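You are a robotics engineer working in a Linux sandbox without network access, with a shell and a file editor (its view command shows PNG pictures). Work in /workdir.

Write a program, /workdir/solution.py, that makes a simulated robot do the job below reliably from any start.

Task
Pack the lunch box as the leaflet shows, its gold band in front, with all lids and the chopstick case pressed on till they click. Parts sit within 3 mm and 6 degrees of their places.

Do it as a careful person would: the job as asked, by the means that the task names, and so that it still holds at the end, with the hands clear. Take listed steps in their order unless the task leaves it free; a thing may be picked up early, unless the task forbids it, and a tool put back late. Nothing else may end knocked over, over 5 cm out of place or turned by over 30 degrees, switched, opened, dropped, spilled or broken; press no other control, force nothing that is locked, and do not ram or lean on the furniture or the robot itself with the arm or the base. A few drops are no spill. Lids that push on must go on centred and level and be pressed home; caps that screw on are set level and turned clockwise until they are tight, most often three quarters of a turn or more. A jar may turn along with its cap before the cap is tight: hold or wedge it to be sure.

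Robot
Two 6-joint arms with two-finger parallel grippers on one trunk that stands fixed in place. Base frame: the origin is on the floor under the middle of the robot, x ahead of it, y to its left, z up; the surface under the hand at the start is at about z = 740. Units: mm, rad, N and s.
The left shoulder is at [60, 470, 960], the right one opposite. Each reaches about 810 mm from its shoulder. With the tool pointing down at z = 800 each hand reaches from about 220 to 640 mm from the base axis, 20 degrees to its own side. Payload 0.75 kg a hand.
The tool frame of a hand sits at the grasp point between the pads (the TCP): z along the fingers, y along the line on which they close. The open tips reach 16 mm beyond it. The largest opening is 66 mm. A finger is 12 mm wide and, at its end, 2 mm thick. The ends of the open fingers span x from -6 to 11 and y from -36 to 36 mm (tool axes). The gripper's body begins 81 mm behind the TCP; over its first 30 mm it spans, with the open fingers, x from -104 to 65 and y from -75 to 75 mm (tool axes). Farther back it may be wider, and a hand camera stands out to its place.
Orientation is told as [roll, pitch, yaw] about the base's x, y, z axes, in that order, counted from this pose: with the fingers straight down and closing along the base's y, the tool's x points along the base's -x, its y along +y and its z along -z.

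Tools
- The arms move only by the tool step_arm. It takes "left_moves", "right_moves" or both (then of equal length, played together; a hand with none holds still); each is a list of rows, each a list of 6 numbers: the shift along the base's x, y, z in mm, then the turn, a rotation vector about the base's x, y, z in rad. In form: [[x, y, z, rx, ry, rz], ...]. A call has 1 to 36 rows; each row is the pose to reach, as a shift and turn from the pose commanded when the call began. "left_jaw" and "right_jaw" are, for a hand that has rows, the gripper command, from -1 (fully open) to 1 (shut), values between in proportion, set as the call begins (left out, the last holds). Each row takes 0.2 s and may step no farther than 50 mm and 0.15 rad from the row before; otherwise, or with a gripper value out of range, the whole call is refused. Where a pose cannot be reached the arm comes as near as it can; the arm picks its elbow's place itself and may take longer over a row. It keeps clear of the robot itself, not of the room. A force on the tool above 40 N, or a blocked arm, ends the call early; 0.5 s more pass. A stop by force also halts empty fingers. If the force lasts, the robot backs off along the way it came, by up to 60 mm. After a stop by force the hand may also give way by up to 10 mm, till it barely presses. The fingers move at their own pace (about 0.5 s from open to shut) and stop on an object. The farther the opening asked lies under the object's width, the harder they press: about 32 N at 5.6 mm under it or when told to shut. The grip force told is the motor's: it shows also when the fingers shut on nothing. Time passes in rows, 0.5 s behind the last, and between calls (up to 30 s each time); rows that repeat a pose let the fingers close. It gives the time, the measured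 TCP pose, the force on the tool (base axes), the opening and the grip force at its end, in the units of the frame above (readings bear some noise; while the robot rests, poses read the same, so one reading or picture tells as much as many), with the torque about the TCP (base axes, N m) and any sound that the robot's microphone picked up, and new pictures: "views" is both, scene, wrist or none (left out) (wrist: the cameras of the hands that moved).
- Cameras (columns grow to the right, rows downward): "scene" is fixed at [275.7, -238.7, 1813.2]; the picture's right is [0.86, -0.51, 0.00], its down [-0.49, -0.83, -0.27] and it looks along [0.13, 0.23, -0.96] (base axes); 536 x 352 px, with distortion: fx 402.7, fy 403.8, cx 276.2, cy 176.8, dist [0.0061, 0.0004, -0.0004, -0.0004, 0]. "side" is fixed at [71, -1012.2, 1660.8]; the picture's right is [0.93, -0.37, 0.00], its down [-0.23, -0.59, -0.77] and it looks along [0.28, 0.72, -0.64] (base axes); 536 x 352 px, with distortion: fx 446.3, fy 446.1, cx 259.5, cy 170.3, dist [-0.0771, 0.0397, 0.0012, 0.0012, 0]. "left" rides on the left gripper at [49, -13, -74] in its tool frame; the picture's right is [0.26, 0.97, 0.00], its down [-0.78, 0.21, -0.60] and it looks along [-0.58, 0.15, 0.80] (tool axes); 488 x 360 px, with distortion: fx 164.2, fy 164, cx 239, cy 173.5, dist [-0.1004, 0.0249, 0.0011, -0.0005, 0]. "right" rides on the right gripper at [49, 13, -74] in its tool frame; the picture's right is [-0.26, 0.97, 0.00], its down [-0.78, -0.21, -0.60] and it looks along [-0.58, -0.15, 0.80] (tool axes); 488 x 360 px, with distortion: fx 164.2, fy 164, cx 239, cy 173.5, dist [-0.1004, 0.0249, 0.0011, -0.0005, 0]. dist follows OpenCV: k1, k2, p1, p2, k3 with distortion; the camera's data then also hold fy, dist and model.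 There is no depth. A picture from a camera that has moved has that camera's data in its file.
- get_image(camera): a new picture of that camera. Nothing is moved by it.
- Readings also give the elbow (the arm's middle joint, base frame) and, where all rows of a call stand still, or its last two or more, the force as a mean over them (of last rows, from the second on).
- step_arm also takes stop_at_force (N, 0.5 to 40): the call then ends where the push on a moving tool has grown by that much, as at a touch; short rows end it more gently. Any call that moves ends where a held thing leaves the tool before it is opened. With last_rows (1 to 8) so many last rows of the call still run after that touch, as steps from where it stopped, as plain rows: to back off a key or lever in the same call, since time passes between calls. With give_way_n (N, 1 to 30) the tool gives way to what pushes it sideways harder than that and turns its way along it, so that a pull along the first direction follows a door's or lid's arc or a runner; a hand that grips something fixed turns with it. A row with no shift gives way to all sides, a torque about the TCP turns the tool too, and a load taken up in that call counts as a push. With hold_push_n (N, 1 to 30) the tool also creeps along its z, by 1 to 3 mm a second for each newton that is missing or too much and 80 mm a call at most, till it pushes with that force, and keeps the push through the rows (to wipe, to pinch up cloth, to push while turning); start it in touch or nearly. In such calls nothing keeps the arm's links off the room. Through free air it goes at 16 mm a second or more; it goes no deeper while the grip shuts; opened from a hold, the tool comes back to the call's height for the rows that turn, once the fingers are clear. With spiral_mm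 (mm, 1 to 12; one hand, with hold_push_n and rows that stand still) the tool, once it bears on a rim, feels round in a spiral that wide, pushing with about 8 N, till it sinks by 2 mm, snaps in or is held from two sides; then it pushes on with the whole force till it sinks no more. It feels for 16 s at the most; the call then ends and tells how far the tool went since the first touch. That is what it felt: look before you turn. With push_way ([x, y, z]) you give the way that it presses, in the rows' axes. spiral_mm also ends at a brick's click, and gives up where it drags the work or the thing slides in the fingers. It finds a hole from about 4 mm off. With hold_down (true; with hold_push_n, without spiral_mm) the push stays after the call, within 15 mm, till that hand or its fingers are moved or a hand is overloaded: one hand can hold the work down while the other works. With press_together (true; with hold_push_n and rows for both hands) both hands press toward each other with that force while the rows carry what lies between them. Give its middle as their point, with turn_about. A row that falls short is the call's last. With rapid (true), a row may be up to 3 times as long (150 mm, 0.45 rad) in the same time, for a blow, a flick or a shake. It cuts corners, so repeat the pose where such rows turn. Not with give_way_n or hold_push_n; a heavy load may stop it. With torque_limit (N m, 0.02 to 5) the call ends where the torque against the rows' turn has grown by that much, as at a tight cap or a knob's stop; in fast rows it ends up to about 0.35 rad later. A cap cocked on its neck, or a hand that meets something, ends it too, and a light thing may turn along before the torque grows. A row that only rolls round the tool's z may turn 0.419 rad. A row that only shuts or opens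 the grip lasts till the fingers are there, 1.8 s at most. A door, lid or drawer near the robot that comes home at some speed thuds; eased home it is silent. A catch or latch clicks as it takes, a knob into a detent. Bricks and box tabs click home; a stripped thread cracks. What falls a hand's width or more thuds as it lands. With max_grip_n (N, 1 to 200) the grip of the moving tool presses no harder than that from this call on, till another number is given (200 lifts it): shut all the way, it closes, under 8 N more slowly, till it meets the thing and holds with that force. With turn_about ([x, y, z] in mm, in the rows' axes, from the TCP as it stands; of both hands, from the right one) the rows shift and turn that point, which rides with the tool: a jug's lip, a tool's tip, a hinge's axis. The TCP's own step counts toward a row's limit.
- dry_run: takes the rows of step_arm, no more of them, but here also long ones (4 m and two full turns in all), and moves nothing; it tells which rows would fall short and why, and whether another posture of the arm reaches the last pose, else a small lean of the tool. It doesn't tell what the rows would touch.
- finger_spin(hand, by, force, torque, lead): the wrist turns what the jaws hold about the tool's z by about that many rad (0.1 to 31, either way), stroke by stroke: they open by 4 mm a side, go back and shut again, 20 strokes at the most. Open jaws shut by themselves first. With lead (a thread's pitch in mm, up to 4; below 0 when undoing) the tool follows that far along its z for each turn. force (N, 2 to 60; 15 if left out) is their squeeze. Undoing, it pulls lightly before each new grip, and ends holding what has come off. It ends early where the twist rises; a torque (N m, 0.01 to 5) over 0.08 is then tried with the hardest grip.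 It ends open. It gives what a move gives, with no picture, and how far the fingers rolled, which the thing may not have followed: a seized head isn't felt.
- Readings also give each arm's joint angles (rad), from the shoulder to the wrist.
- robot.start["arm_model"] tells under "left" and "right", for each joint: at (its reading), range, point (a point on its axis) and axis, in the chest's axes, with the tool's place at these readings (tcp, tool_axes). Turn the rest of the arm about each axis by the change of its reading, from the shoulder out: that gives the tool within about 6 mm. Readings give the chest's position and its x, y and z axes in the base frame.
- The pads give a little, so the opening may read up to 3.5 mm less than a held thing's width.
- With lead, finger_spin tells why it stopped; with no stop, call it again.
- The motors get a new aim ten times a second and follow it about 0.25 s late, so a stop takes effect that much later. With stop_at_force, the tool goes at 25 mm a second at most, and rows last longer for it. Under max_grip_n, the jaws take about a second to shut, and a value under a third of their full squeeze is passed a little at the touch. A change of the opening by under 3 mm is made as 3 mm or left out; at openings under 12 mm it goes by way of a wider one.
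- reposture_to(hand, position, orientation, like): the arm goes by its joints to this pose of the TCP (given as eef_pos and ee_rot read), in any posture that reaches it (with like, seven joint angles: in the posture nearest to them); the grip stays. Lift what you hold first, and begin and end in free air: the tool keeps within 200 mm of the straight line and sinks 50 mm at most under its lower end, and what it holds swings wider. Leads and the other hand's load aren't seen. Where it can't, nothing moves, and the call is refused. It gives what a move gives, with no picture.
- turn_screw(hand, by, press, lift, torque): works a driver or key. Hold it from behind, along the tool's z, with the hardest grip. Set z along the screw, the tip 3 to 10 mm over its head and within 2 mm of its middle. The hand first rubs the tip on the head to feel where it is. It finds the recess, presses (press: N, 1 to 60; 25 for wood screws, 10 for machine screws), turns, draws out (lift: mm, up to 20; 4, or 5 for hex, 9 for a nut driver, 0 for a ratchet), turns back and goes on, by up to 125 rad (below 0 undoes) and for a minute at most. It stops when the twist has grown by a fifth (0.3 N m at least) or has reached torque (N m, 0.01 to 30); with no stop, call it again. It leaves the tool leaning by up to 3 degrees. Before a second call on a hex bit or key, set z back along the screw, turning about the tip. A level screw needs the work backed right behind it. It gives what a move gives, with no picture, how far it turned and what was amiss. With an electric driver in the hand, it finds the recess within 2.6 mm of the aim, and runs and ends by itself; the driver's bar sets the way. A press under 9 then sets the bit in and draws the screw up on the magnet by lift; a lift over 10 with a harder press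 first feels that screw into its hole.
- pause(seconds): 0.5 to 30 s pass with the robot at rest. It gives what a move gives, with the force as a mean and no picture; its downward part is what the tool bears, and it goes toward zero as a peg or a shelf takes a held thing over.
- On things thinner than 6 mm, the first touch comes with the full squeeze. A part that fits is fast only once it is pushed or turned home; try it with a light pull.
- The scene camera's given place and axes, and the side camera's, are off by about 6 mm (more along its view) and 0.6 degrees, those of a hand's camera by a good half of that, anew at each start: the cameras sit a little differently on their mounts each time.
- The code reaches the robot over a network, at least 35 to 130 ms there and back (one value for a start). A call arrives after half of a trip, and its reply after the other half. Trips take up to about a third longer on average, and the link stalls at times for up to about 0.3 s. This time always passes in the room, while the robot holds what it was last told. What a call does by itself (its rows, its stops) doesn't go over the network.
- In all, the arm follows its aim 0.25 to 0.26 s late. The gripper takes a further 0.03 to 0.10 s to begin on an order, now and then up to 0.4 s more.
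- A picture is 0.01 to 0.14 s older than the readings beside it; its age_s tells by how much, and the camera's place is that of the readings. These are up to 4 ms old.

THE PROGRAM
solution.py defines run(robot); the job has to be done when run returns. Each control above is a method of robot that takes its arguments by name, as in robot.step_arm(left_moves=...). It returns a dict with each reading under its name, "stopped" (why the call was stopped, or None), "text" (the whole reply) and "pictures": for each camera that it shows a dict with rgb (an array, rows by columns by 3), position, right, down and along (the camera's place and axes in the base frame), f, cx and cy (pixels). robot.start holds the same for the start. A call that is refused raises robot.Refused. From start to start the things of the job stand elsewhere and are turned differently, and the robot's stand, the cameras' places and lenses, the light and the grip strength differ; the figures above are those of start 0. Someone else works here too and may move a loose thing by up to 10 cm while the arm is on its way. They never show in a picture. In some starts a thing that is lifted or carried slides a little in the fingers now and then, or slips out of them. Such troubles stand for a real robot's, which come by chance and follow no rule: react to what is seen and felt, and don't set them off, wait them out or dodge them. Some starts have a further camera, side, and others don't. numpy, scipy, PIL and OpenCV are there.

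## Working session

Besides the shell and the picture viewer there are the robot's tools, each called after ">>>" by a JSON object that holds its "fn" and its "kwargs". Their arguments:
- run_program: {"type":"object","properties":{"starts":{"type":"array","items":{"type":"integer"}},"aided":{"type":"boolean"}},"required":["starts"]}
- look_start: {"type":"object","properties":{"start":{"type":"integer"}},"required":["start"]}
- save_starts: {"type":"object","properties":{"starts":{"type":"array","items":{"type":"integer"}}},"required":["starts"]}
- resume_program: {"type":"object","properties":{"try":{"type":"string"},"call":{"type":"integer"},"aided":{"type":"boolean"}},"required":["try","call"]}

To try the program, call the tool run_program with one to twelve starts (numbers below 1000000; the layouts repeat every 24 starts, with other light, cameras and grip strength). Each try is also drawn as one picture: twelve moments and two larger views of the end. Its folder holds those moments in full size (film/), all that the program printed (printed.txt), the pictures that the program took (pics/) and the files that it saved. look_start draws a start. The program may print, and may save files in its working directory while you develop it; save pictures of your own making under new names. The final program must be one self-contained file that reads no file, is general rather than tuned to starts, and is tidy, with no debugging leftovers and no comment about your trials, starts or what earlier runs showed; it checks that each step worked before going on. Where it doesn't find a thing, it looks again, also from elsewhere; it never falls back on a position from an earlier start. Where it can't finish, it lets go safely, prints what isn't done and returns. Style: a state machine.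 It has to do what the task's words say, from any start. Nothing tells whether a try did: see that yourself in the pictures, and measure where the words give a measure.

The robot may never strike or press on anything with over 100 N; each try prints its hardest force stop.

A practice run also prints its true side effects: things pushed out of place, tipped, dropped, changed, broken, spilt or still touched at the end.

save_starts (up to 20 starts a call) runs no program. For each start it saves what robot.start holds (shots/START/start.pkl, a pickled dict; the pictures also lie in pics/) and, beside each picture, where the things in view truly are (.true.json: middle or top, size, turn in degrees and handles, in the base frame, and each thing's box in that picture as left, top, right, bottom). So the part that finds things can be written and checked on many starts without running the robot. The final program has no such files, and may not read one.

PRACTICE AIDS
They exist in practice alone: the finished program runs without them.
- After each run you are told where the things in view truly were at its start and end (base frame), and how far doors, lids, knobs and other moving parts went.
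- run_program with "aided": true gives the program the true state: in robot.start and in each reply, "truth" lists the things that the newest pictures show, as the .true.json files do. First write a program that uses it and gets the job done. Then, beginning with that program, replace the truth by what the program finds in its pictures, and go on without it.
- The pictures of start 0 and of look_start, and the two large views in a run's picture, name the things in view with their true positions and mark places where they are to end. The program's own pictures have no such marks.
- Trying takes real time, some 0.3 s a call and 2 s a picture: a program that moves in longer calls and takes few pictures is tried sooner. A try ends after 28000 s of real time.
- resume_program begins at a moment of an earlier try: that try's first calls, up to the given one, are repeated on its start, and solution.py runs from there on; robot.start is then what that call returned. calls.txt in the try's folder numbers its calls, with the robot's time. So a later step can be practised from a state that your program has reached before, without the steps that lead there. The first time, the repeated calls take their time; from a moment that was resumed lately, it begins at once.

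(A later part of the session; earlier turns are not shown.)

>>> {"fn": "run_program", "kwargs": {"starts": [324,325,326,327,328,329,330,331,332,333,334,335], "aided": true}}

```text
start 324: the program ran to its end; ended at 1939 s after 1162 calls; force stops 0; side effects: none; picture: runs/066_start324/film.png
truly, at the start (base frame, mm): lunch box middle [514.0, -86.0, 767.0], turned -90.0 degrees; long divider middle [669.0, 179.0, 767.0], turned -90.0 degrees; short divider middle [621.0, 180.0, 767.0], turned -90.0 degrees; small croquette middle [379.0, 234.0, 757.0], turned -83.0 degrees; small croquette middle [458.0, 243.0, 757.0], turned -83.0 degrees; chicken bite middle [388.0, 165.0, 760.0], turned -83.0 degrees; chicken bite middle [467.0, 175.0, 760.0], turned -83.0 degrees; rice roll slice middle [396.0, 99.0, 755.0], turned -83.0 degrees; rice roll slice middle [476.0, 108.0, 755.0], turned -83.0 degrees; kimchi cup middle [375.0, -31.0, 754.0], turned 129.0 degrees; kimchi cup middle [344.0, -315.0, 754.0], turned -126.0 degrees; cup lid middle [373.0, -124.0, 745.0], turned -89.0 degrees; cup lid middle [347.0, -215.0, 745.0], turned -73.0 degrees; lunch box lid middle [564.0, -347.0, 757.0], turned -94.0 degrees; chopstick case middle [431.0, -370.0, 749.0], turned -93.0 degrees; steel food tray middle [428.0, 171.0, 745.0], turned -83.0 degrees
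truly, at the end (base frame, mm): lunch box middle [375.0, -74.0, 767.0], turned -90.0 degrees; long divider middle [374.0, -74.0, 767.0], turned -90.0 degrees; short divider middle [374.0, -73.0, 767.0], turned 0.0 degrees; small croquette middle [417.0, -43.0, 757.0], turned -90.0 degrees; small croquette middle [417.0, 8.0, 757.0], turned -91.0 degrees; chicken bite middle [418.0, -105.0, 760.0], turned -91.0 degrees; chicken bite middle [416.0, -155.0, 760.0], turned -92.0 degrees; rice roll slice middle [333.0, -43.0, 755.0], turned -91.0 degrees; rice roll slice middle [333.0, 9.0, 755.0], turned -91.0 degrees; kimchi cup middle [332.0, -104.0, 758.0], turned 158.0 degrees; kimchi cup middle [331.0, -155.0, 758.0], turned -52.0 degrees; cup lid middle [332.0, -104.0, 771.0], turned -43.0 degrees; cup lid middle [332.0, -154.0, 772.0], turned 17.0 degrees; lunch box lid middle [375.0, -74.0, 804.0], turned -90.0 degrees; chopstick case middle [375.0, -74.0, 824.0], turned -90.0 degrees; pizza box left lid wing middle [412.0, -627.0, 741.0], turned to 0.0 degrees (shut 90.0, open 0.0)
truly, parts that move: pizza box left lid wing turns from 90 (shut) to 0 (open) degrees: 0 at the start, 0 to 0 on the way, 0 at the end; pizza box lid flap turns from 90 (shut) to 0 (open) degrees: 0 at the start, 0 to 0 on the way, 0 at the end

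start 325: the program ran to its end; ended at 2177 s after 1321 calls; force stops 0; side effects: none; picture: runs/066_start325/film.png
truly, at the start (base frame, mm): lunch box middle [470.0, 73.0, 767.0], turned -83.0 degrees; long divider middle [564.0, 338.0, 767.0], turned -87.0 degrees; short divider middle [516.0, 336.0, 767.0], turned -87.0 degrees; small croquette middle [308.0, 409.0, 757.0], turned -101.0 degrees; small croquette middle [386.0, 393.0, 757.0], turned -101.0 degrees; chicken bite middle [295.0, 341.0, 760.0], turned -101.0 degrees; chicken bite middle [373.0, 325.0, 760.0], turned -101.0 degrees; rice roll slice middle [282.0, 276.0, 755.0], turned -101.0 degrees; rice roll slice middle [360.0, 260.0, 755.0], turned -101.0 degrees; kimchi cup middle [313.0, 103.0, 754.0], turned 123.0 degrees; kimchi cup middle [226.0, 52.0, 754.0], turned 98.0 degrees; cup lid middle [315.0, 21.0, 745.0], turned -104.0 degrees; cup lid middle [254.0, -89.0, 745.0], turned -86.0 degrees; lunch box lid middle [485.0, -224.0, 757.0], turned 83.0 degrees; chopstick case middle [283.0, -248.0, 749.0], turned -124.0 degrees; steel food tray middle [334.0, 334.0, 745.0], turned -101.0 degrees
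truly, at the end (base frame, mm): lunch box middle [300.0, 28.0, 767.0], turned -89.0 degrees; long divider middle [301.0, 28.0, 767.0], turned -89.0 degrees; short divider middle [300.0, 27.0, 767.0], turned 1.0 degrees; small croquette middle [341.0, 109.0, 757.0], turned -89.0 degrees; small croquette middle [342.0, 58.0, 757.0], turned -89.0 degrees; chicken bite middle [343.0, -2.0, 760.0], turned -90.0 degrees; chicken bite middle [344.0, -54.0, 760.0], turned -89.0 degrees; rice roll slice middle [257.0, 108.0, 755.0], turned -90.0 degrees; rice roll slice middle [257.0, 58.0, 755.0], turned -90.0 degrees; kimchi cup middle [259.0, -53.0, 758.0], turned 150.0 degrees; kimchi cup middle [259.0, -3.0, 758.0], turned -158.0 degrees; cup lid middle [259.0, -2.0, 772.0], turned -74.0 degrees; cup lid middle [259.0, -53.0, 771.0], turned 44.0 degrees; lunch box lid middle [300.0, 28.0, 804.0], turned 91.0 degrees; chopstick case middle [300.0, 28.0, 824.0], turned -89.0 degrees; pizza box left lid wing middle [313.0, -477.0, 741.0], turned to 0.0 degrees (shut 90.0, open 0.0)
truly, parts that move: pizza box left lid wing turns from 90 (shut) to 0 (open) degrees: 0 at the start, 0 to 0 on the way, 0 at the end; pizza box lid flap turns from 90 (shut) to 0 (open) degrees: 0 at the start, 0 to 0 on the way, 0 at the end; pizza box right lid wing turns from 90 (shut) to 0 (open) degrees: 0 at the start, 0 to 0 on the way, 0 at the end

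start 326: the program ran to its end; ended at 1802 s after 1082 calls; force stops 0; side effects: none; picture: runs/066_start326/film.png
truly, at the start (base frame, mm): lunch box middle [436.0, 22.0, 767.0], turned -86.0 degrees; long divider middle [538.0, 286.0, 767.0], turned -86.0 degrees; short divider middle [490.0, 283.0, 767.0], turned -86.0 degrees; small croquette middle [316.0, 353.0, 757.0], turned -98.0 degrees; small croquette middle [395.0, 341.0, 757.0], turned -98.0 degrees; chicken bite middle [307.0, 284.0, 760.0], turned -98.0 degrees; chicken bite middle [386.0, 273.0, 760.0], turned -98.0 degrees; rice roll slice middle [297.0, 218.0, 755.0], turned -98.0 degrees; rice roll slice middle [376.0, 206.0, 755.0], turned -98.0 degrees; kimchi cup middle [288.0, 125.0, 754.0], turned 90.0 degrees; kimchi cup middle [224.0, 97.0, 754.0], turned -167.0 degrees; cup lid middle [274.0, 20.0, 745.0], turned -71.0 degrees; cup lid middle [287.0, -108.0, 745.0], turned 94.0 degrees; lunch box lid middle [545.0, -258.0, 757.0], turned -94.0 degrees; chopstick case middle [412.0, -278.0, 749.0], turned -94.0 degrees; steel food tray middle [346.0, 279.0, 745.0], turned -98.0 degrees
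truly, at the end (base frame, mm): lunch box middle [301.0, 28.0, 767.0], turned -89.0 degrees; long divider middle [301.0, 27.0, 767.0], turned -89.0 degrees; short divider middle [301.0, 27.0, 767.0], turned 1.0 degrees; small croquette middle [342.0, 110.0, 757.0], turned -89.0 degrees; small croquette middle [343.0, 57.0, 757.0], turned -89.0 degrees; chicken bite middle [345.0, -1.0, 760.0], turned -90.0 degrees; chicken bite middle [346.0, -54.0, 760.0], turned -89.0 degrees; rice roll slice middle [258.0, 110.0, 755.0], turned -89.0 degrees; rice roll slice middle [259.0, 57.0, 755.0], turned -89.0 degrees; kimchi cup middle [260.0, -4.0, 758.0], turned 103.0 degrees; kimchi cup middle [262.0, -55.0, 758.0], turned -29.0 degrees; cup lid middle [260.0, -4.0, 771.0], turned 16.0 degrees; cup lid middle [262.0, -55.0, 771.0], turned 168.0 degrees; lunch box lid middle [301.0, 28.0, 804.0], turned -89.0 degrees; chopstick case middle [301.0, 28.0, 824.0], turned -89.0 degrees; pizza box left lid wing middle [313.0, -527.0, 741.0], turned to 0.0 degrees (shut 90.0, open 0.0)
truly, parts that move: pizza box left lid wing turns from 90 (shut) to 0 (open) degrees: 0 at the start, 0 to 0 on the way, 0 at the end; pizza box lid flap turns from 90 (shut) to 0 (open) degrees: 0 at the start, 0 to 0 on the way, 0 at the end; pizza box right lid wing turns from 90 (shut) to 0 (open) degrees: 0 at the start, 0 to 0 on the way, 0 at the end

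start 327: the program ran to its end; ended at 1853 s after 1125 calls; force stops 0; side effects: none; picture: runs/066_start327/film.png
truly, at the start (base frame, mm): lunch box middle [448.0, -80.0, 767.0], turned -90.0 degrees; long divider middle [535.0, 184.0, 767.0], turned -87.0 degrees; short divider middle [487.0, 182.0, 767.0], turned -87.0 degrees; small croquette middle [300.0, 230.0, 757.0], turned -88.0 degrees; small croquette middle [380.0, 232.0, 757.0], turned -88.0 degrees; chicken bite middle [303.0, 161.0, 760.0], turned -88.0 degrees; chicken bite middle [383.0, 163.0, 760.0], turned -88.0 degrees; rice roll slice middle [306.0, 94.0, 755.0], turned -88.0 degrees; rice roll slice middle [386.0, 96.0, 755.0], turned -88.0 degrees; kimchi cup middle [247.0, -334.0, 754.0], turned 101.0 degrees; kimchi cup middle [278.0, -19.0, 754.0], turned 65.0 degrees; cup lid middle [251.0, -126.0, 745.0], turned -111.0 degrees; cup lid middle [252.0, -227.0, 745.0], turned -58.0 degrees; lunch box lid middle [475.0, -363.0, 757.0], turned -88.0 degrees; chopstick case middle [337.0, -357.0, 749.0], turned -90.0 degrees; steel food tray middle [343.0, 163.0, 745.0], turned -88.0 degrees
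truly, at the end (base frame, mm): lunch box middle [300.0, -73.0, 767.0], turned -90.0 degrees; long divider middle [301.0, -73.0, 767.0], turned -90.0 degrees; short divider middle [301.0, -74.0, 767.0], turned 0.0 degrees; small croquette middle [343.0, -43.0, 757.0], turned -91.0 degrees; small croquette middle [343.0, 8.0, 757.0], turned -91.0 degrees; chicken bite middle [343.0, -156.0, 760.0], turned -91.0 degrees; chicken bite middle [342.0, -105.0, 760.0], turned -91.0 degrees; rice roll slice middle [259.0, 9.0, 755.0], turned -90.0 degrees; rice roll slice middle [259.0, -43.0, 755.0], turned -91.0 degrees; kimchi cup middle [258.0, -155.0, 758.0], turned -169.0 degrees; kimchi cup middle [259.0, -103.0, 758.0], turned 153.0 degrees; cup lid middle [258.0, -155.0, 771.0], turned 8.0 degrees; cup lid middle [259.0, -103.0, 771.0], turned 31.0 degrees; lunch box lid middle [300.0, -73.0, 804.0], turned -90.0 degrees; chopstick case middle [300.0, -73.0, 824.0], turned -90.0 degrees; pizza box lid flap middle [408.0, -530.0, 741.0], turned to 0.0 degrees (shut 90.0, open 0.0)
truly, parts that move: pizza box lid flap turns from 90 (shut) to 0 (open) degrees: 0 at the start, 0 to 0 on the way, 0 at the end

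start 328: the program ran to its end; ended at 1748 s after 1072 calls; force stops 0; side effects: none; picture: runs/066_start328/film.png
truly, at the start (base frame, mm): lunch box middle [430.0, -136.0, 767.0], turned -93.0 degrees; long divider middle [530.0, 158.0, 767.0], turned -81.0 degrees; short divider middle [482.0, 151.0, 767.0], turned -81.0 degrees; small croquette middle [267.0, 224.0, 757.0], turned -86.0 degrees; small croquette middle [347.0, 230.0, 757.0], turned -86.0 degrees; chicken bite middle [273.0, 155.0, 760.0], turned -86.0 degrees; chicken bite middle [352.0, 161.0, 760.0], turned -86.0 degrees; rice roll slice middle [277.0, 89.0, 755.0], turned -86.0 degrees; rice roll slice middle [357.0, 94.0, 755.0], turned -86.0 degrees; kimchi cup middle [595.0, -75.0, 754.0], turned 36.0 degrees; kimchi cup middle [278.0, -391.0, 754.0], turned -142.0 degrees; cup lid middle [272.0, -161.0, 745.0], turned -99.0 degrees; cup lid middle [253.0, -266.0, 745.0], turned -109.0 degrees; lunch box lid middle [487.0, -415.0, 757.0], turned -100.0 degrees; chopstick case middle [341.0, -423.0, 749.0], turned -88.0 degrees; steel food tray middle [312.0, 159.0, 745.0], turned -86.0 degrees
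truly, at the end (base frame, mm): lunch box middle [300.0, -90.0, 767.0], turned -92.0 degrees; long divider middle [300.0, -90.0, 767.0], turned -92.0 degrees; short divider middle [300.0, -91.0, 767.0], turned -2.0 degrees; small croquette middle [344.0, -12.0, 757.0], turned -92.0 degrees; small croquette middle [344.0, -61.0, 757.0], turned -92.0 degrees; chicken bite middle [340.0, -172.0, 760.0], turned -92.0 degrees; chicken bite middle [341.0, -123.0, 760.0], turned -93.0 degrees; rice roll slice middle [261.0, -7.0, 755.0], turned -92.0 degrees; rice roll slice middle [260.0, -59.0, 755.0], turned -92.0 degrees; kimchi cup middle [258.0, -120.0, 758.0], turned 96.0 degrees; kimchi cup middle [255.0, -170.0, 758.0], turned -66.0 degrees; cup lid middle [255.0, -170.0, 771.0], turned -25.0 degrees; cup lid middle [258.0, -120.0, 771.0], turned -19.0 degrees; lunch box lid middle [300.0, -90.0, 804.0], turned -92.0 degrees; chopstick case middle [300.0, -90.0, 824.0], turned -92.0 degrees; pizza box lid flap middle [408.0, -580.0, 741.0], turned to 0.0 degrees (shut 90.0, open 0.0)
truly, parts that move: pizza box lid flap turns from 90 (shut) to 0 (open) degrees: 0 at the start, 0 to 0 on the way, 0 at the end

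start 329: the program ran to its end; ended at 1661 s after 1016 calls; force stops 0; side effects: none; picture: runs/066_start329/film.png
truly, at the start (base frame, mm): lunch box middle [524.0, -34.0, 767.0], turned -25.0 degrees; long divider middle [641.0, 242.0, 767.0], turned -104.0 degrees; short divider middle [595.0, 254.0, 767.0], turned -104.0 degrees; small croquette middle [336.0, 313.0, 757.0], turned -81.0 degrees; small croquette middle [415.0, 324.0, 757.0], turned -81.0 degrees; chicken bite middle [347.0, 244.0, 760.0], turned -81.0 degrees; chicken bite middle [426.0, 256.0, 760.0], turned -81.0 degrees; rice roll slice middle [357.0, 178.0, 755.0], turned -81.0 degrees; rice roll slice middle [436.0, 190.0, 755.0], turned -81.0 degrees; kimchi cup middle [342.0, -12.0, 754.0], turned -157.0 degrees; kimchi cup middle [339.0, 65.0, 754.0], turned 178.0 degrees; cup lid middle [333.0, -89.0, 745.0], turned -75.0 degrees; cup lid middle [314.0, -212.0, 745.0], turned -57.0 degrees; lunch box lid middle [541.0, -333.0, 757.0], turned -104.0 degrees; chopstick case middle [380.0, -347.0, 749.0], turned -89.0 degrees; steel food tray middle [386.0, 251.0, 745.0], turned -81.0 degrees
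truly, at the end (base frame, mm): lunch box middle [331.0, -1.0, 767.0], turned -89.0 degrees; long divider middle [330.0, -1.0, 767.0], turned -89.0 degrees; short divider middle [330.0, 0.0, 767.0], turned 1.0 degrees; small croquette middle [372.0, 29.0, 757.0], turned -90.0 degrees; small croquette middle [371.0, 81.0, 757.0], turned -89.0 degrees; chicken bite middle [374.0, -81.0, 760.0], turned -89.0 degrees; chicken bite middle [374.0, -31.0, 760.0], turned -88.0 degrees; rice roll slice middle [288.0, 28.0, 755.0], turned -90.0 degrees; rice roll slice middle [286.0, 81.0, 755.0], turned -89.0 degrees; kimchi cup middle [289.0, -32.0, 758.0], turned -128.0 degrees; kimchi cup middle [289.0, -83.0, 758.0], turned -153.0 degrees; cup lid middle [289.0, -32.0, 771.0], turned 7.0 degrees; cup lid middle [289.0, -83.0, 771.0], turned 16.0 degrees; lunch box lid middle [331.0, -1.0, 804.0], turned -89.0 degrees; chopstick case middle [331.0, -1.0, 824.0], turned -89.0 degrees; steel food tray middle [386.0, 251.0, 745.0], turned -81.0 degrees
truly, parts that move: pizza box left lid wing turns from 90 (shut) to 0 (open) degrees: 0 at the start, 0 to 0 on the way, 0 at the end; pizza box lid flap turns from 90 (shut) to 0 (open) degrees: 0 at the start, 0 to 0 on the way, 0 at the end

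start 330: the program ran to its end; ended at 2184 s after 1350 calls; force stops 0; side effects: none; picture: runs/066_start330/film.png
truly, at the start (base frame, mm): lunch box middle [531.0, -136.0, 767.0], turned -93.0 degrees; long divider middle [667.0, 128.0, 767.0], turned -89.0 degrees; short divider middle [619.0, 127.0, 767.0], turned -89.0 degrees; small croquette middle [413.0, 194.0, 757.0], turned -88.0 degrees; small croquette middle [493.0, 196.0, 757.0], turned -88.0 degrees; chicken bite middle [416.0, 125.0, 760.0], turned -88.0 degrees; chicken bite middle [496.0, 127.0, 760.0], turned -88.0 degrees; rice roll slice middle [417.0, 58.0, 755.0], turned -88.0 degrees; rice roll slice middle [497.0, 60.0, 755.0], turned -88.0 degrees; kimchi cup middle [358.0, -94.0, 754.0], turned 179.0 degrees; kimchi cup middle [348.0, -404.0, 754.0], turned 154.0 degrees; cup lid middle [382.0, -191.0, 745.0], turned 109.0 degrees; cup lid middle [349.0, -292.0, 745.0], turned -91.0 degrees; lunch box lid middle [572.0, -400.0, 757.0], turned -82.0 degrees; chopstick case middle [410.0, -411.0, 749.0], turned -95.0 degrees; steel food tray middle [455.0, 127.0, 745.0], turned -88.0 degrees
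truly, at the end (base frame, mm): lunch box middle [380.0, -114.0, 767.0], turned -101.0 degrees; long divider middle [379.0, -114.0, 767.0], turned -101.0 degrees; short divider middle [380.0, -114.0, 767.0], turned -11.0 degrees; small croquette middle [436.0, -43.0, 757.0], turned -103.0 degrees; small croquette middle [427.0, -93.0, 757.0], turned -101.0 degrees; chicken bite middle [417.0, -151.0, 760.0], turned -102.0 degrees; chicken bite middle [406.0, -203.0, 760.0], turned -101.0 degrees; rice roll slice middle [345.0, -76.0, 755.0], turned -101.0 degrees; rice roll slice middle [354.0, -27.0, 755.0], turned -102.0 degrees; kimchi cup middle [333.0, -136.0, 758.0], turned -151.0 degrees; kimchi cup middle [323.0, -188.0, 758.0], turned -132.0 degrees; cup lid middle [333.0, -136.0, 771.0], turned 139.0 degrees; cup lid middle [323.0, -188.0, 771.0], turned -29.0 degrees; lunch box lid middle [380.0, -114.0, 804.0], turned -101.0 degrees; chopstick case middle [380.0, -114.0, 824.0], turned -101.0 degrees; pizza box lid flap middle [508.0, -580.0, 741.0], turned to 0.0 degrees (shut 90.0, open 0.0)
truly, parts that move: pizza box lid flap turns from 90 (shut) to 0 (open) degrees: 0 at the start, 0 to 0 on the way, 0 at the end

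start 331: the program ran to its end; ended at 1869 s after 1166 calls; force stops 0; side effects: none; picture: runs/066_start331/film.png
truly, at the start (base frame, mm): lunch box middle [561.0, -90.0, 767.0], turned -97.0 degrees; long divider middle [650.0, 206.0, 767.0], turned -91.0 degrees; short divider middle [602.0, 207.0, 767.0], turned -91.0 degrees; small croquette middle [419.0, 282.0, 757.0], turned -95.0 degrees; small croquette middle [498.0, 275.0, 757.0], turned -95.0 degrees; chicken bite middle [413.0, 214.0, 760.0], turned -95.0 degrees; chicken bite middle [493.0, 206.0, 760.0], turned -95.0 degrees; rice roll slice middle [407.0, 147.0, 755.0], turned -95.0 degrees; rice roll slice middle [487.0, 140.0, 755.0], turned -95.0 degrees; kimchi cup middle [399.0, -25.0, 754.0], turned 51.0 degrees; kimchi cup middle [327.0, 19.0, 754.0], turned 75.0 degrees; cup lid middle [371.0, -119.0, 745.0], turned -133.0 degrees; cup lid middle [417.0, -226.0, 745.0], turned -96.0 degrees; lunch box lid middle [556.0, -368.0, 757.0], turned -89.0 degrees; chopstick case middle [418.0, -373.0, 749.0], turned -101.0 degrees; steel food tray middle [453.0, 211.0, 745.0], turned -95.0 degrees
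truly, at the end (base frame, mm): lunch box middle [378.0, -21.0, 767.0], turned -91.0 degrees; long divider middle [378.0, -22.0, 767.0], turned -91.0 degrees; short divider middle [378.0, -22.0, 767.0], turned -1.0 degrees; small croquette middle [421.0, 8.0, 757.0], turned -92.0 degrees; small croquette middle [420.0, 60.0, 757.0], turned -91.0 degrees; chicken bite middle [421.0, -51.0, 760.0], turned -91.0 degrees; chicken bite middle [420.0, -104.0, 760.0], turned -91.0 degrees; rice roll slice middle [336.0, 9.0, 755.0], turned -92.0 degrees; rice roll slice middle [336.0, 61.0, 755.0], turned -91.0 degrees; kimchi cup middle [336.0, -51.0, 758.0], turned 80.0 degrees; kimchi cup middle [334.0, -101.0, 758.0], turned 103.0 degrees; cup lid middle [336.0, -50.0, 772.0], turned -102.0 degrees; cup lid middle [334.0, -101.0, 771.0], turned -22.0 degrees; lunch box lid middle [378.0, -21.0, 804.0], turned -91.0 degrees; chopstick case middle [378.0, -21.0, 824.0], turned -91.0 degrees; steel food tray middle [453.0, 211.0, 745.0], turned -95.0 degrees
truly, parts that move: pizza box left lid wing turns from 90 (shut) to 0 (open) degrees: 0 at the start, 0 to 0 on the way, 0 at the end; pizza box lid flap turns from 90 (shut) to 0 (open) degrees: 0 at the start, 0 to 0 on the way, 0 at the end

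start 332: the program ran to its end; ended at 1898 s after 1211 calls; force stops 0; side effects: none; picture: runs/066_start332/film.png
truly, at the start (base frame, mm): lunch box middle [453.0, -66.0, 767.0], turned -92.0 degrees; long divider middle [524.0, 198.0, 767.0], turned -88.0 degrees; short divider middle [476.0, 197.0, 767.0], turned -88.0 degrees; small croquette middle [299.0, 271.0, 757.0], turned -92.0 degrees; small croquette middle [379.0, 268.0, 757.0], turned -92.0 degrees; chicken bite middle [297.0, 202.0, 760.0], turned -92.0 degrees; chicken bite middle [377.0, 199.0, 760.0], turned -92.0 degrees; rice roll slice middle [295.0, 135.0, 755.0], turned -92.0 degrees; rice roll slice middle [375.0, 132.0, 755.0], turned -92.0 degrees; kimchi cup middle [280.0, 9.0, 754.0], turned 1.0 degrees; kimchi cup middle [311.0, -68.0, 754.0], turned -64.0 degrees; cup lid middle [285.0, -157.0, 745.0], turned -97.0 degrees; cup lid middle [316.0, -226.0, 745.0], turned 4.0 degrees; lunch box lid middle [478.0, -358.0, 757.0], turned -79.0 degrees; chopstick case middle [298.0, -377.0, 749.0], turned -113.0 degrees; steel food tray middle [337.0, 202.0, 745.0], turned -92.0 degrees
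truly, at the end (base frame, mm): lunch box middle [299.0, -33.0, 767.0], turned -89.0 degrees; long divider middle [300.0, -33.0, 767.0], turned -89.0 degrees; short divider middle [300.0, -34.0, 767.0], turned 1.0 degrees; small croquette middle [339.0, 48.0, 757.0], turned -89.0 degrees; small croquette middle [340.0, -2.0, 757.0], turned -89.0 degrees; chicken bite middle [344.0, -116.0, 760.0], turned -89.0 degrees; chicken bite middle [342.0, -63.0, 760.0], turned -89.0 degrees; rice roll slice middle [255.0, 47.0, 755.0], turned -89.0 degrees; rice roll slice middle [257.0, -4.0, 755.0], turned -89.0 degrees; kimchi cup middle [258.0, -116.0, 758.0], turned 76.0 degrees; kimchi cup middle [257.0, -63.0, 758.0], turned -5.0 degrees; cup lid middle [257.0, -63.0, 771.0], turned -9.0 degrees; cup lid middle [258.0, -116.0, 771.0], turned 79.0 degrees; lunch box lid middle [299.0, -33.0, 804.0], turned -89.0 degrees; chopstick case middle [299.0, -33.0, 824.0], turned -89.0 degrees; pizza box lid flap middle [408.0, -530.0, 741.0], turned to 0.0 degrees (shut 90.0, open 0.0)
truly, parts that move: pizza box lid flap turns from 90 (shut) to 0 (open) degrees: 0 at the start, 0 to 0 on the way, 0 at the end

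start 333: the program ran to its end; ended at 1920 s after 1161 calls; force stops 0; side effects: none; picture: runs/066_start333/film.png
truly, at the start (base frame, mm): lunch box middle [449.0, -144.0, 767.0], turned -89.0 degrees; long divider middle [516.0, 163.0, 767.0], turned -89.0 degrees; short divider middle [468.0, 162.0, 767.0], turned -89.0 degrees; small croquette middle [304.0, 217.0, 757.0], turned -97.0 degrees; small croquette middle [383.0, 208.0, 757.0], turned -97.0 degrees; chicken bite middle [296.0, 149.0, 760.0], turned -97.0 degrees; chicken bite middle [375.0, 139.0, 760.0], turned -97.0 degrees; rice roll slice middle [288.0, 82.0, 755.0], turned -97.0 degrees; rice roll slice middle [367.0, 73.0, 755.0], turned -97.0 degrees; kimchi cup middle [303.0, -68.0, 754.0], turned -126.0 degrees; kimchi cup middle [226.0, -110.0, 754.0], turned 29.0 degrees; cup lid middle [306.0, -162.0, 745.0], turned -55.0 degrees; cup lid middle [305.0, -273.0, 745.0], turned -173.0 degrees; lunch box lid middle [473.0, -398.0, 757.0], turned -90.0 degrees; chopstick case middle [313.0, -413.0, 749.0], turned -104.0 degrees; steel food tray middle [336.0, 145.0, 745.0], turned -97.0 degrees
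truly, at the end (base frame, mm): lunch box middle [299.0, -99.0, 767.0], turned -97.0 degrees; long divider middle [300.0, -98.0, 767.0], turned -97.0 degrees; short divider middle [299.0, -98.0, 767.0], turned -7.0 degrees; small croquette middle [343.0, -75.0, 757.0], turned -99.0 degrees; small croquette middle [352.0, -23.0, 757.0], turned -97.0 degrees; chicken bite middle [331.0, -186.0, 760.0], turned -98.0 degrees; chicken bite middle [337.0, -135.0, 760.0], turned -97.0 degrees; rice roll slice middle [268.0, -12.0, 755.0], turned -98.0 degrees; rice roll slice middle [261.0, -63.0, 755.0], turned -98.0 degrees; kimchi cup middle [254.0, -123.0, 758.0], turned -49.0 degrees; kimchi cup middle [246.0, -175.0, 758.0], turned 117.0 degrees; cup lid middle [254.0, -123.0, 771.0], turned 19.0 degrees; cup lid middle [246.0, -175.0, 771.0], turned -83.0 degrees; lunch box lid middle [299.0, -99.0, 804.0], turned -98.0 degrees; chopstick case middle [299.0, -99.0, 824.0], turned -98.0 degrees; pizza box lid flap middle [408.0, -579.0, 741.0], turned to 0.0 degrees (shut 90.0, open 0.0)
truly, parts that move: pizza box lid flap turns from 90 (shut) to 0 (open) degrees: 0 at the start, 0 to 0 on the way, 0 at the end

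start 334: the program ran to its end; ended at 2119 s after 1304 calls; force stops 0; side effects: none; picture: runs/066_start334/film.png
truly, at the start (base frame, mm): lunch box middle [562.0, -126.0, 767.0], turned -94.0 degrees; long divider middle [631.0, 140.0, 767.0], turned -80.0 degrees; short divider middle [583.0, 131.0, 767.0], turned -80.0 degrees; small croquette middle [377.0, 221.0, 757.0], turned -83.0 degrees; small croquette middle [456.0, 231.0, 757.0], turned -83.0 degrees; chicken bite middle [385.0, 153.0, 760.0], turned -83.0 degrees; chicken bite middle [465.0, 162.0, 760.0], turned -83.0 degrees; rice roll slice middle [393.0, 86.0, 755.0], turned -83.0 degrees; rice roll slice middle [473.0, 96.0, 755.0], turned -83.0 degrees; kimchi cup middle [352.0, -110.0, 754.0], turned 65.0 degrees; kimchi cup middle [418.0, -31.0, 754.0], turned 118.0 degrees; cup lid middle [423.0, -110.0, 745.0], turned -96.0 degrees; cup lid middle [362.0, -231.0, 745.0], turned -100.0 degrees; lunch box lid middle [571.0, -396.0, 757.0], turned -82.0 degrees; chopstick case middle [379.0, -426.0, 749.0], turned -71.0 degrees; steel food tray middle [425.0, 159.0, 745.0], turned -83.0 degrees
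truly, at the end (base frame, mm): lunch box middle [379.0, -90.0, 767.0], turned -95.0 degrees; long divider middle [379.0, -90.0, 767.0], turned -95.0 degrees; short divider middle [379.0, -90.0, 767.0], turned -5.0 degrees; small croquette middle [423.0, -63.0, 757.0], turned -95.0 degrees; small croquette middle [428.0, -13.0, 757.0], turned -96.0 degrees; chicken bite middle [418.0, -123.0, 760.0], turned -98.0 degrees; chicken bite middle [415.0, -176.0, 760.0], turned -96.0 degrees; rice roll slice middle [340.0, -55.0, 755.0], turned -96.0 degrees; rice roll slice middle [345.0, -5.0, 755.0], turned -96.0 degrees; kimchi cup middle [330.0, -167.0, 758.0], turned 110.0 degrees; kimchi cup middle [334.0, -117.0, 758.0], turned 161.0 degrees; cup lid middle [334.0, -117.0, 771.0], turned -6.0 degrees; cup lid middle [330.0, -167.0, 771.0], turned -87.0 degrees; lunch box lid middle [379.0, -90.0, 804.0], turned -95.0 degrees; chopstick case middle [379.0, -90.0, 824.0], turned 85.0 degrees; steel food tray middle [425.0, 159.0, 745.0], turned -83.0 degrees
truly, parts that move: pizza box lid flap turns from 90 (shut) to 0 (open) degrees: 0 at the start, 0 to 0 on the way, 0 at the end

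start 335: the program ran to its end; ended at 1861 s after 1138 calls; force stops 0; side effects: none; picture: runs/066_start335/film.png
truly, at the start (base frame, mm): lunch box middle [595.0, -36.0, 767.0], turned -5.0 degrees; long divider middle [642.0, 230.0, 767.0], turned -76.0 degrees; short divider middle [596.0, 219.0, 767.0], turned -76.0 degrees; small croquette middle [402.0, 294.0, 757.0], turned -96.0 degrees; small croquette middle [481.0, 286.0, 757.0], turned -96.0 degrees; chicken bite middle [395.0, 226.0, 760.0], turned -96.0 degrees; chicken bite middle [474.0, 217.0, 760.0], turned -96.0 degrees; rice roll slice middle [387.0, 159.0, 755.0], turned -96.0 degrees; rice roll slice middle [466.0, 150.0, 755.0], turned -96.0 degrees; kimchi cup middle [410.0, 57.0, 754.0], turned 1.0 degrees; kimchi cup middle [409.0, -15.0, 754.0], turned -69.0 degrees; cup lid middle [400.0, -83.0, 745.0], turned -87.0 degrees; cup lid middle [399.0, -163.0, 745.0], turned -109.0 degrees; lunch box lid middle [597.0, -309.0, 757.0], turned 180.0 degrees; chopstick case middle [415.0, -363.0, 749.0], turned -89.0 degrees; steel food tray middle [434.0, 222.0, 745.0], turned -96.0 degrees
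truly, at the end (base frame, mm): lunch box middle [382.0, -23.0, 767.0], turned -91.0 degrees; long divider middle [382.0, -23.0, 767.0], turned -91.0 degrees; short divider middle [382.0, -23.0, 767.0], turned -1.0 degrees; small croquette middle [424.0, 6.0, 757.0], turned -91.0 degrees; small croquette middle [425.0, 58.0, 757.0], turned -91.0 degrees; chicken bite middle [423.0, -106.0, 760.0], turned -90.0 degrees; chicken bite middle [424.0, -54.0, 760.0], turned -91.0 degrees; rice roll slice middle [341.0, 8.0, 755.0], turned -92.0 degrees; rice roll slice middle [341.0, 60.0, 755.0], turned -91.0 degrees; kimchi cup middle [340.0, -52.0, 758.0], turned 28.0 degrees; kimchi cup middle [338.0, -104.0, 758.0], turned -34.0 degrees; cup lid middle [338.0, -104.0, 771.0], turned -44.0 degrees; cup lid middle [340.0, -52.0, 771.0], turned -64.0 degrees; lunch box lid middle [382.0, -23.0, 804.0], turned -91.0 degrees; chopstick case middle [382.0, -23.0, 824.0], turned -91.0 degrees; pizza box left lid wing middle [412.0, -577.0, 741.0], turned to 0.0 degrees (shut 90.0, open 0.0)
truly, parts that move: pizza box left lid wing turns from 90 (shut) to 0 (open) degrees: 0 at the start, 0 to 0 on the way, 0 at the end; pizza box lid flap turns from 90 (shut) to 0 (open) degrees: 0 at the start, 0 to 0 on the way, 0 at the end
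```

```bash
cd /workdir/tmp; python sm.py $(cd ../runs; ls -d 066_*) 2>&1 | cut -c1-260
```

```text
== 066_start324
[522 921s] STATE search_goal chicken bite
[778 1349s] STATE search_part kimchi cup
[1018 1727s] STATE shift chicken bite
chick 0.9/-1 | chick 1.3/-2 | chops 0.0/0 | croqu 0.6/-1 | croqu 0.6/0 | cup 0.9z26 | cup 1.7z27 | kimch 0.9z4 | kimch 1.8z4 | long 1.0/0 | lunch 0.0/0 | rice 0.6/-1 | rice 1.5/-1 | short 1.4/0
== 066_start325
[551 971s] PLACED chicken bite [-1.4  0.5  0. ] 1.4 False is 1.5 mm and 1 degrees off its place
[564 996s] STATE shift chicken bite
[806 1381s] PLACED kimchi cup [-1.6  0.7  0. ] 1.5 False is 1.7 mm and 0 degrees off its place
[819 1406s] STATE shift kimchi cup
[928 1565s] STOPPED stopped in row 6 (right hand): the held thing left the tool; the commanded pose is now the measured one
[928 1565s] STATE recover cup lid
[935 1579s] STATE search_part cup lid
[935 1579s] STATE search_fallen cup lid
[1011 1706s] STATE search_fallen cup lid
[1157 1942s] STOPPED stopped in row 7 (right hand): the held thing left the tool; the commanded pose is now the measured one
[1157 1942s] STATE recover box lid
[1160 1946s] STATE search_part box lid
[1160 1946s] STATE search_fallen box lid
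chick 0.3/-1 | chick 1.3/0 | chops 0.0/0 | croqu 1.2/0 | croqu 1.3/0 | cup 1.2z26 | cup 1.4z27 | kimch 0.7z4 | kimch 1.2z4 | long 1.0/0 | lunch 0.0/0 | rice 0.3/-1 | rice 1.0/-1 | short 1.0/0
== 066_start326
[589 1032s] STOPPED stopped in row 13 (left hand): the held thing left the tool; the commanded pose is now the measured one
[589 1032s] STATE recover rice roll
[595 1040s] STATE search_part rice roll
[595 1040s] STATE search_fallen rice roll
chick 1.4/-1 | chick 1.8/0 | chops 0.0/0 | croqu 0.3/0 | croqu 2.3/0 | cup 1.0z26 | cup 2.0z26 | kimch 1.0z4 | kimch 2.0z4 | long 1.0/0 | lunch 0.0/0 | rice 1.1/0 | rice 1.4/0 | short 1.0/0
== 066_start327
[420 744s] PLACED croquette [ 1.8 -1.1  0. ] 0.4 False is 2.1 mm and 0 degrees off its place
[445 781s] STATE shift croquette
[509 882s] PLACED croquette [ 1.7 -0.4  0. ] 0.1 False is 1.8 mm and 0 degrees off its place
[531 912s] STATE shift croquette
[619 1060s] PLACED chicken bite [ 0.1 -1.6  0. ] 2.9 False is 1.6 mm and 3 degrees off its place
[631 1080s] STATE shift chicken bite
chick 1.5/-1 | chick 1.7/-1 | chops 0.0/0 | croqu 0.9/-1 | croqu 0.9/-1 | cup 0.6z26 | cup 1.3z26 | kimch 0.6z4 | kimch 1.3z4 | long 1.0/0 | lunch 0.0/0 | rice 1.3/-1 | rice 1.3/0 | short 1.4/0
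== 066_start328
[390 678s] PLACED croquette [ 1.4 -1.   0. ] 0.3 False is 1.7 mm and 0 degrees off its place
[416 718s] STATE shift croquette
[507 863s] STATE search_goal chicken bite
[538 919s] PLACED chicken bite [-3.9 -2.   0. ] 1.1 False is 4.4 mm and 1 degrees off its place
[548 938s] STATE shift chicken bite
[607 1035s] PLACED chicken bite [2.5 0.7 0. ] 0.5 False is 2.5 mm and 1 degrees off its place
[620 1059s] STATE shift chicken bite
chick 1.1/-1 | chick 1.1/0 | chops 0.0/0 | croqu 0.7/0 | croqu 2.2/0 | cup 0.1z26 | cup 1.6z26 | kimch 0.1z4 | kimch 1.6z4 | long 0.0/0 | lunch 0.0/0 | rice 0.4/0 | rice 1.5/0 | short 1.0/0
== 066_start329
[859 1432s] PLACED cup lid [-2.1 -0.2  0. ] 0.4 True is 2.1 mm and 0 degrees off its place
[869 1450s] STATE shift cup lid
chick 0.3/1 | chick 1.0/0 | chops 0.0/0 | croqu 0.9/0 | croqu 1.4/-1 | cup 0.4z26 | cup 1.2z26 | kimch 0.4z4 | kimch 1.2z4 | long 1.0/0 | lunch 0.0/0 | rice 0.8/-1 | rice 1.8/0 | short 1.4/0
== 066_start330
[434 767s] PLACED croquette [1.7 0.1 0. ] 0.1 False is 1.7 mm and 0 degrees off its place
[459 798s] STATE shift croquette
[496 855s] STOPPED stopped in row 5 (left hand): the held thing left the tool; the commanded pose is now the measured one
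[496 855s] STATE recover croquette
[503 868s] STATE search_part croquette
[503 868s] STATE search_fallen croquette
[718 1211s] PLACED chicken bite [-5.9 -1.5  0. ] 1.8 False is 6.1 mm and 2 degrees off its place
[730 1231s] STATE shift chicken bite
[826 1386s] PLACED chicken bite [1.8 0.1 0. ] 1.0 False is 1.8 mm and 1 degrees off its place
[836 1404s] STATE shift chicken bite
[937 1568s] PLACED rice roll [-1.7  0.7  0. ] 0.1 False is 1.8 mm and 0 degrees off its place
[959 1599s] STATE shift rice roll
[1021 1689s] STATE search_part kimchi cup
[1068 1765s] PLACED kimchi cup [ 3.4 -1.4  0. ] 3.7 False is 3.7 mm and 0 degrees off its place
[1078 1783s] STATE shift kimchi cup
chick 0.9/0 | chick 1.7/-1 | chops 0.0/0 | croqu 0.9/0 | croqu 1.4/-2 | cup 0.3z26 | cup 2.1z26 | kimch 0.3z4 | kimch 2.1z4 | long 1.0/0 | lunch 0.0/0 | rice 0.7/0 | rice 1.1/-1 | short 0.0/0
== 066_start331
[553 960s] PLACED chicken bite [ 5.1 -1.9  0. ] 1.4 False is 5.5 mm and 1 degrees off its place
[566 984s] STATE shift chicken bite
[633 1089s] PLACED chicken bite [ 2.4 -0.9  0. ] 2.4 False is 2.6 mm and 2 degrees off its place
[646 1116s] STATE shift chicken bite
[705 1205s] PLACED rice roll [-1.5 -0.5  0. ] 0.1 False is 1.6 mm and 0 degrees off its place
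[717 1227s] STATE shift rice roll
[777 1313s] PLACED rice roll [1. 2. 0.] 0.2 False is 2.3 mm and 0 degrees off its place
[789 1333s] STATE shift rice roll
chick 1.4/0 | chick 1.8/0 | chops 0.0/0 | croqu 0.8/-1 | croqu 1.7/0 | cup 0.8z26 | cup 1.1z27 | kimch 0.8z4 | kimch 0.8z4 | long 1.0/0 | lunch 0.0/0 | rice 1.2/0 | rice 1.3/-1 | short 1.0/0
== 066_start332
[414 714s] PLACED croquette [ 1.9 -0.2  0. ] 0.7 False is 1.9 mm and 1 degrees off its place
[440 752s] STATE shift croquette
[456 773s] PLACED croquette [2.4 0.1 0. ] 0.8 False is 2.4 mm and 1 degrees off its place
[481 805s] STATE shift croquette
[497 826s] PLACED croquette [-2.1 -0.2  0. ] 0.4 False is 2.1 mm and 0 degrees off its place
[523 860s] STATE shift croquette
[540 882s] PLACED croquette [-1.7 -0.5  0. ] 0.1 False is 1.8 mm and 0 degrees off its place
[562 910s] STATE shift croquette
[666 1076s] PLACED chicken bite [ 1.6 -2.1  0. ] 7.6 False is 2.6 mm and 8 degrees off its place
[692 1112s] STATE shift chicken bite
[986 1569s] PLACED cup lid [-2.  1.  0.] 0.1 True is 2.3 mm and 0 degrees off its place
[996 1586s] STATE shift cup lid
chick 0.3/0 | chick 2.6/0 | chops 0.0/0 | croqu 0.7/0 | croqu 1.5/0 | cup 0.8z26 | cup 1.3z26 | kimch 0.8z4 | kimch 1.3z4 | long 1.0/0 | lunch 0.0/0 | rice 0.8/0 | rice 1.1/0 | short 1.4/0
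== 066_start333
[514 909s] PLACED croquette [-2.8 -0.9  0. ] 0.3 False is 2.9 mm and 0 degrees off its place
[540 948s] STATE shift croquette
[605 1053s] PLACED chicken bite [-10.9  -1.8   0. ] 0.0 False is 11.1 mm and 0 degrees off its place
[643 1114s] PLACED chicken bite [-2.5 -0.9  0. ] 0.8 False is 2.7 mm and 1 degrees off its place
[655 1134s] STATE shift chicken bite
chick 0.6/0 | chick 1.0/-1 | chops 0.0/-1 | croqu 1.2/0 | croqu 2.0/-2 | cup 1.2z26 | cup 1.3z26 | kimch 1.2z4 | kimch 1.3z4 | long 1.4/0 | lunch 0.0/-1 | rice 0.6/-1 | rice 1.4/-1 | short 1.0/0
== 066_start334
[179 348s] STATE search_part cup lid
[488 841s] STATE search_goal croquette
[564 973s] PLACED croquette [ 1.1 -1.8  0. ] 0.5 False is 2.1 mm and 0 degrees off its place
[591 1014s] STATE shift croquette
[689 1174s] PLACED chicken bite [-1.6 -1.2  0. ] 3.6 False is 2.0 mm and 4 degrees off its place
[701 1193s] STATE shift chicken bite
[842 1419s] PLACED rice roll [-0.5  1.8  0. ] 0.8 False is 1.9 mm and 1 degrees off its place
[855 1444s] STATE shift rice roll
[1157 1900s] STATE shift chicken bite
chick 1.2/-3 | chick 1.5/-1 | chops 0.0/0 | croqu 0.5/-1 | croqu 0.8/0 | cup 0.4z26 | cup 0.5z26 | kimch 0.4z4 | kimch 0.5z4 | long 0.0/0 | lunch 0.0/0 | rice 1.0/-1 | rice 1.0/-1 | short 0.0/0
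== 066_start335
[503 890s] PLACED croquette [ 0.7 -1.4  0. ] 0.2 False is 1.6 mm and 0 degrees off its place
[530 926s] STATE shift croquette
[618 1073s] PLACED chicken bite [ 1.2 -2.4  0. ] 4.0 False is 2.7 mm and 4 degrees off its place
[628 1091s] STATE shift chicken bite
chick 0.4/0 | chick 0.8/1 | chops 0.0/0 | croqu 0.7/0 | croqu 1.1/0 | cup 0.4z26 | cup 1.1z26 | kimch 0.4z4 | kimch 1.1z4 | long 0.0/0 | lunch 0.0/0 | rice 0.7/-1 | rice 0.8/0 | short 0.0/0
```

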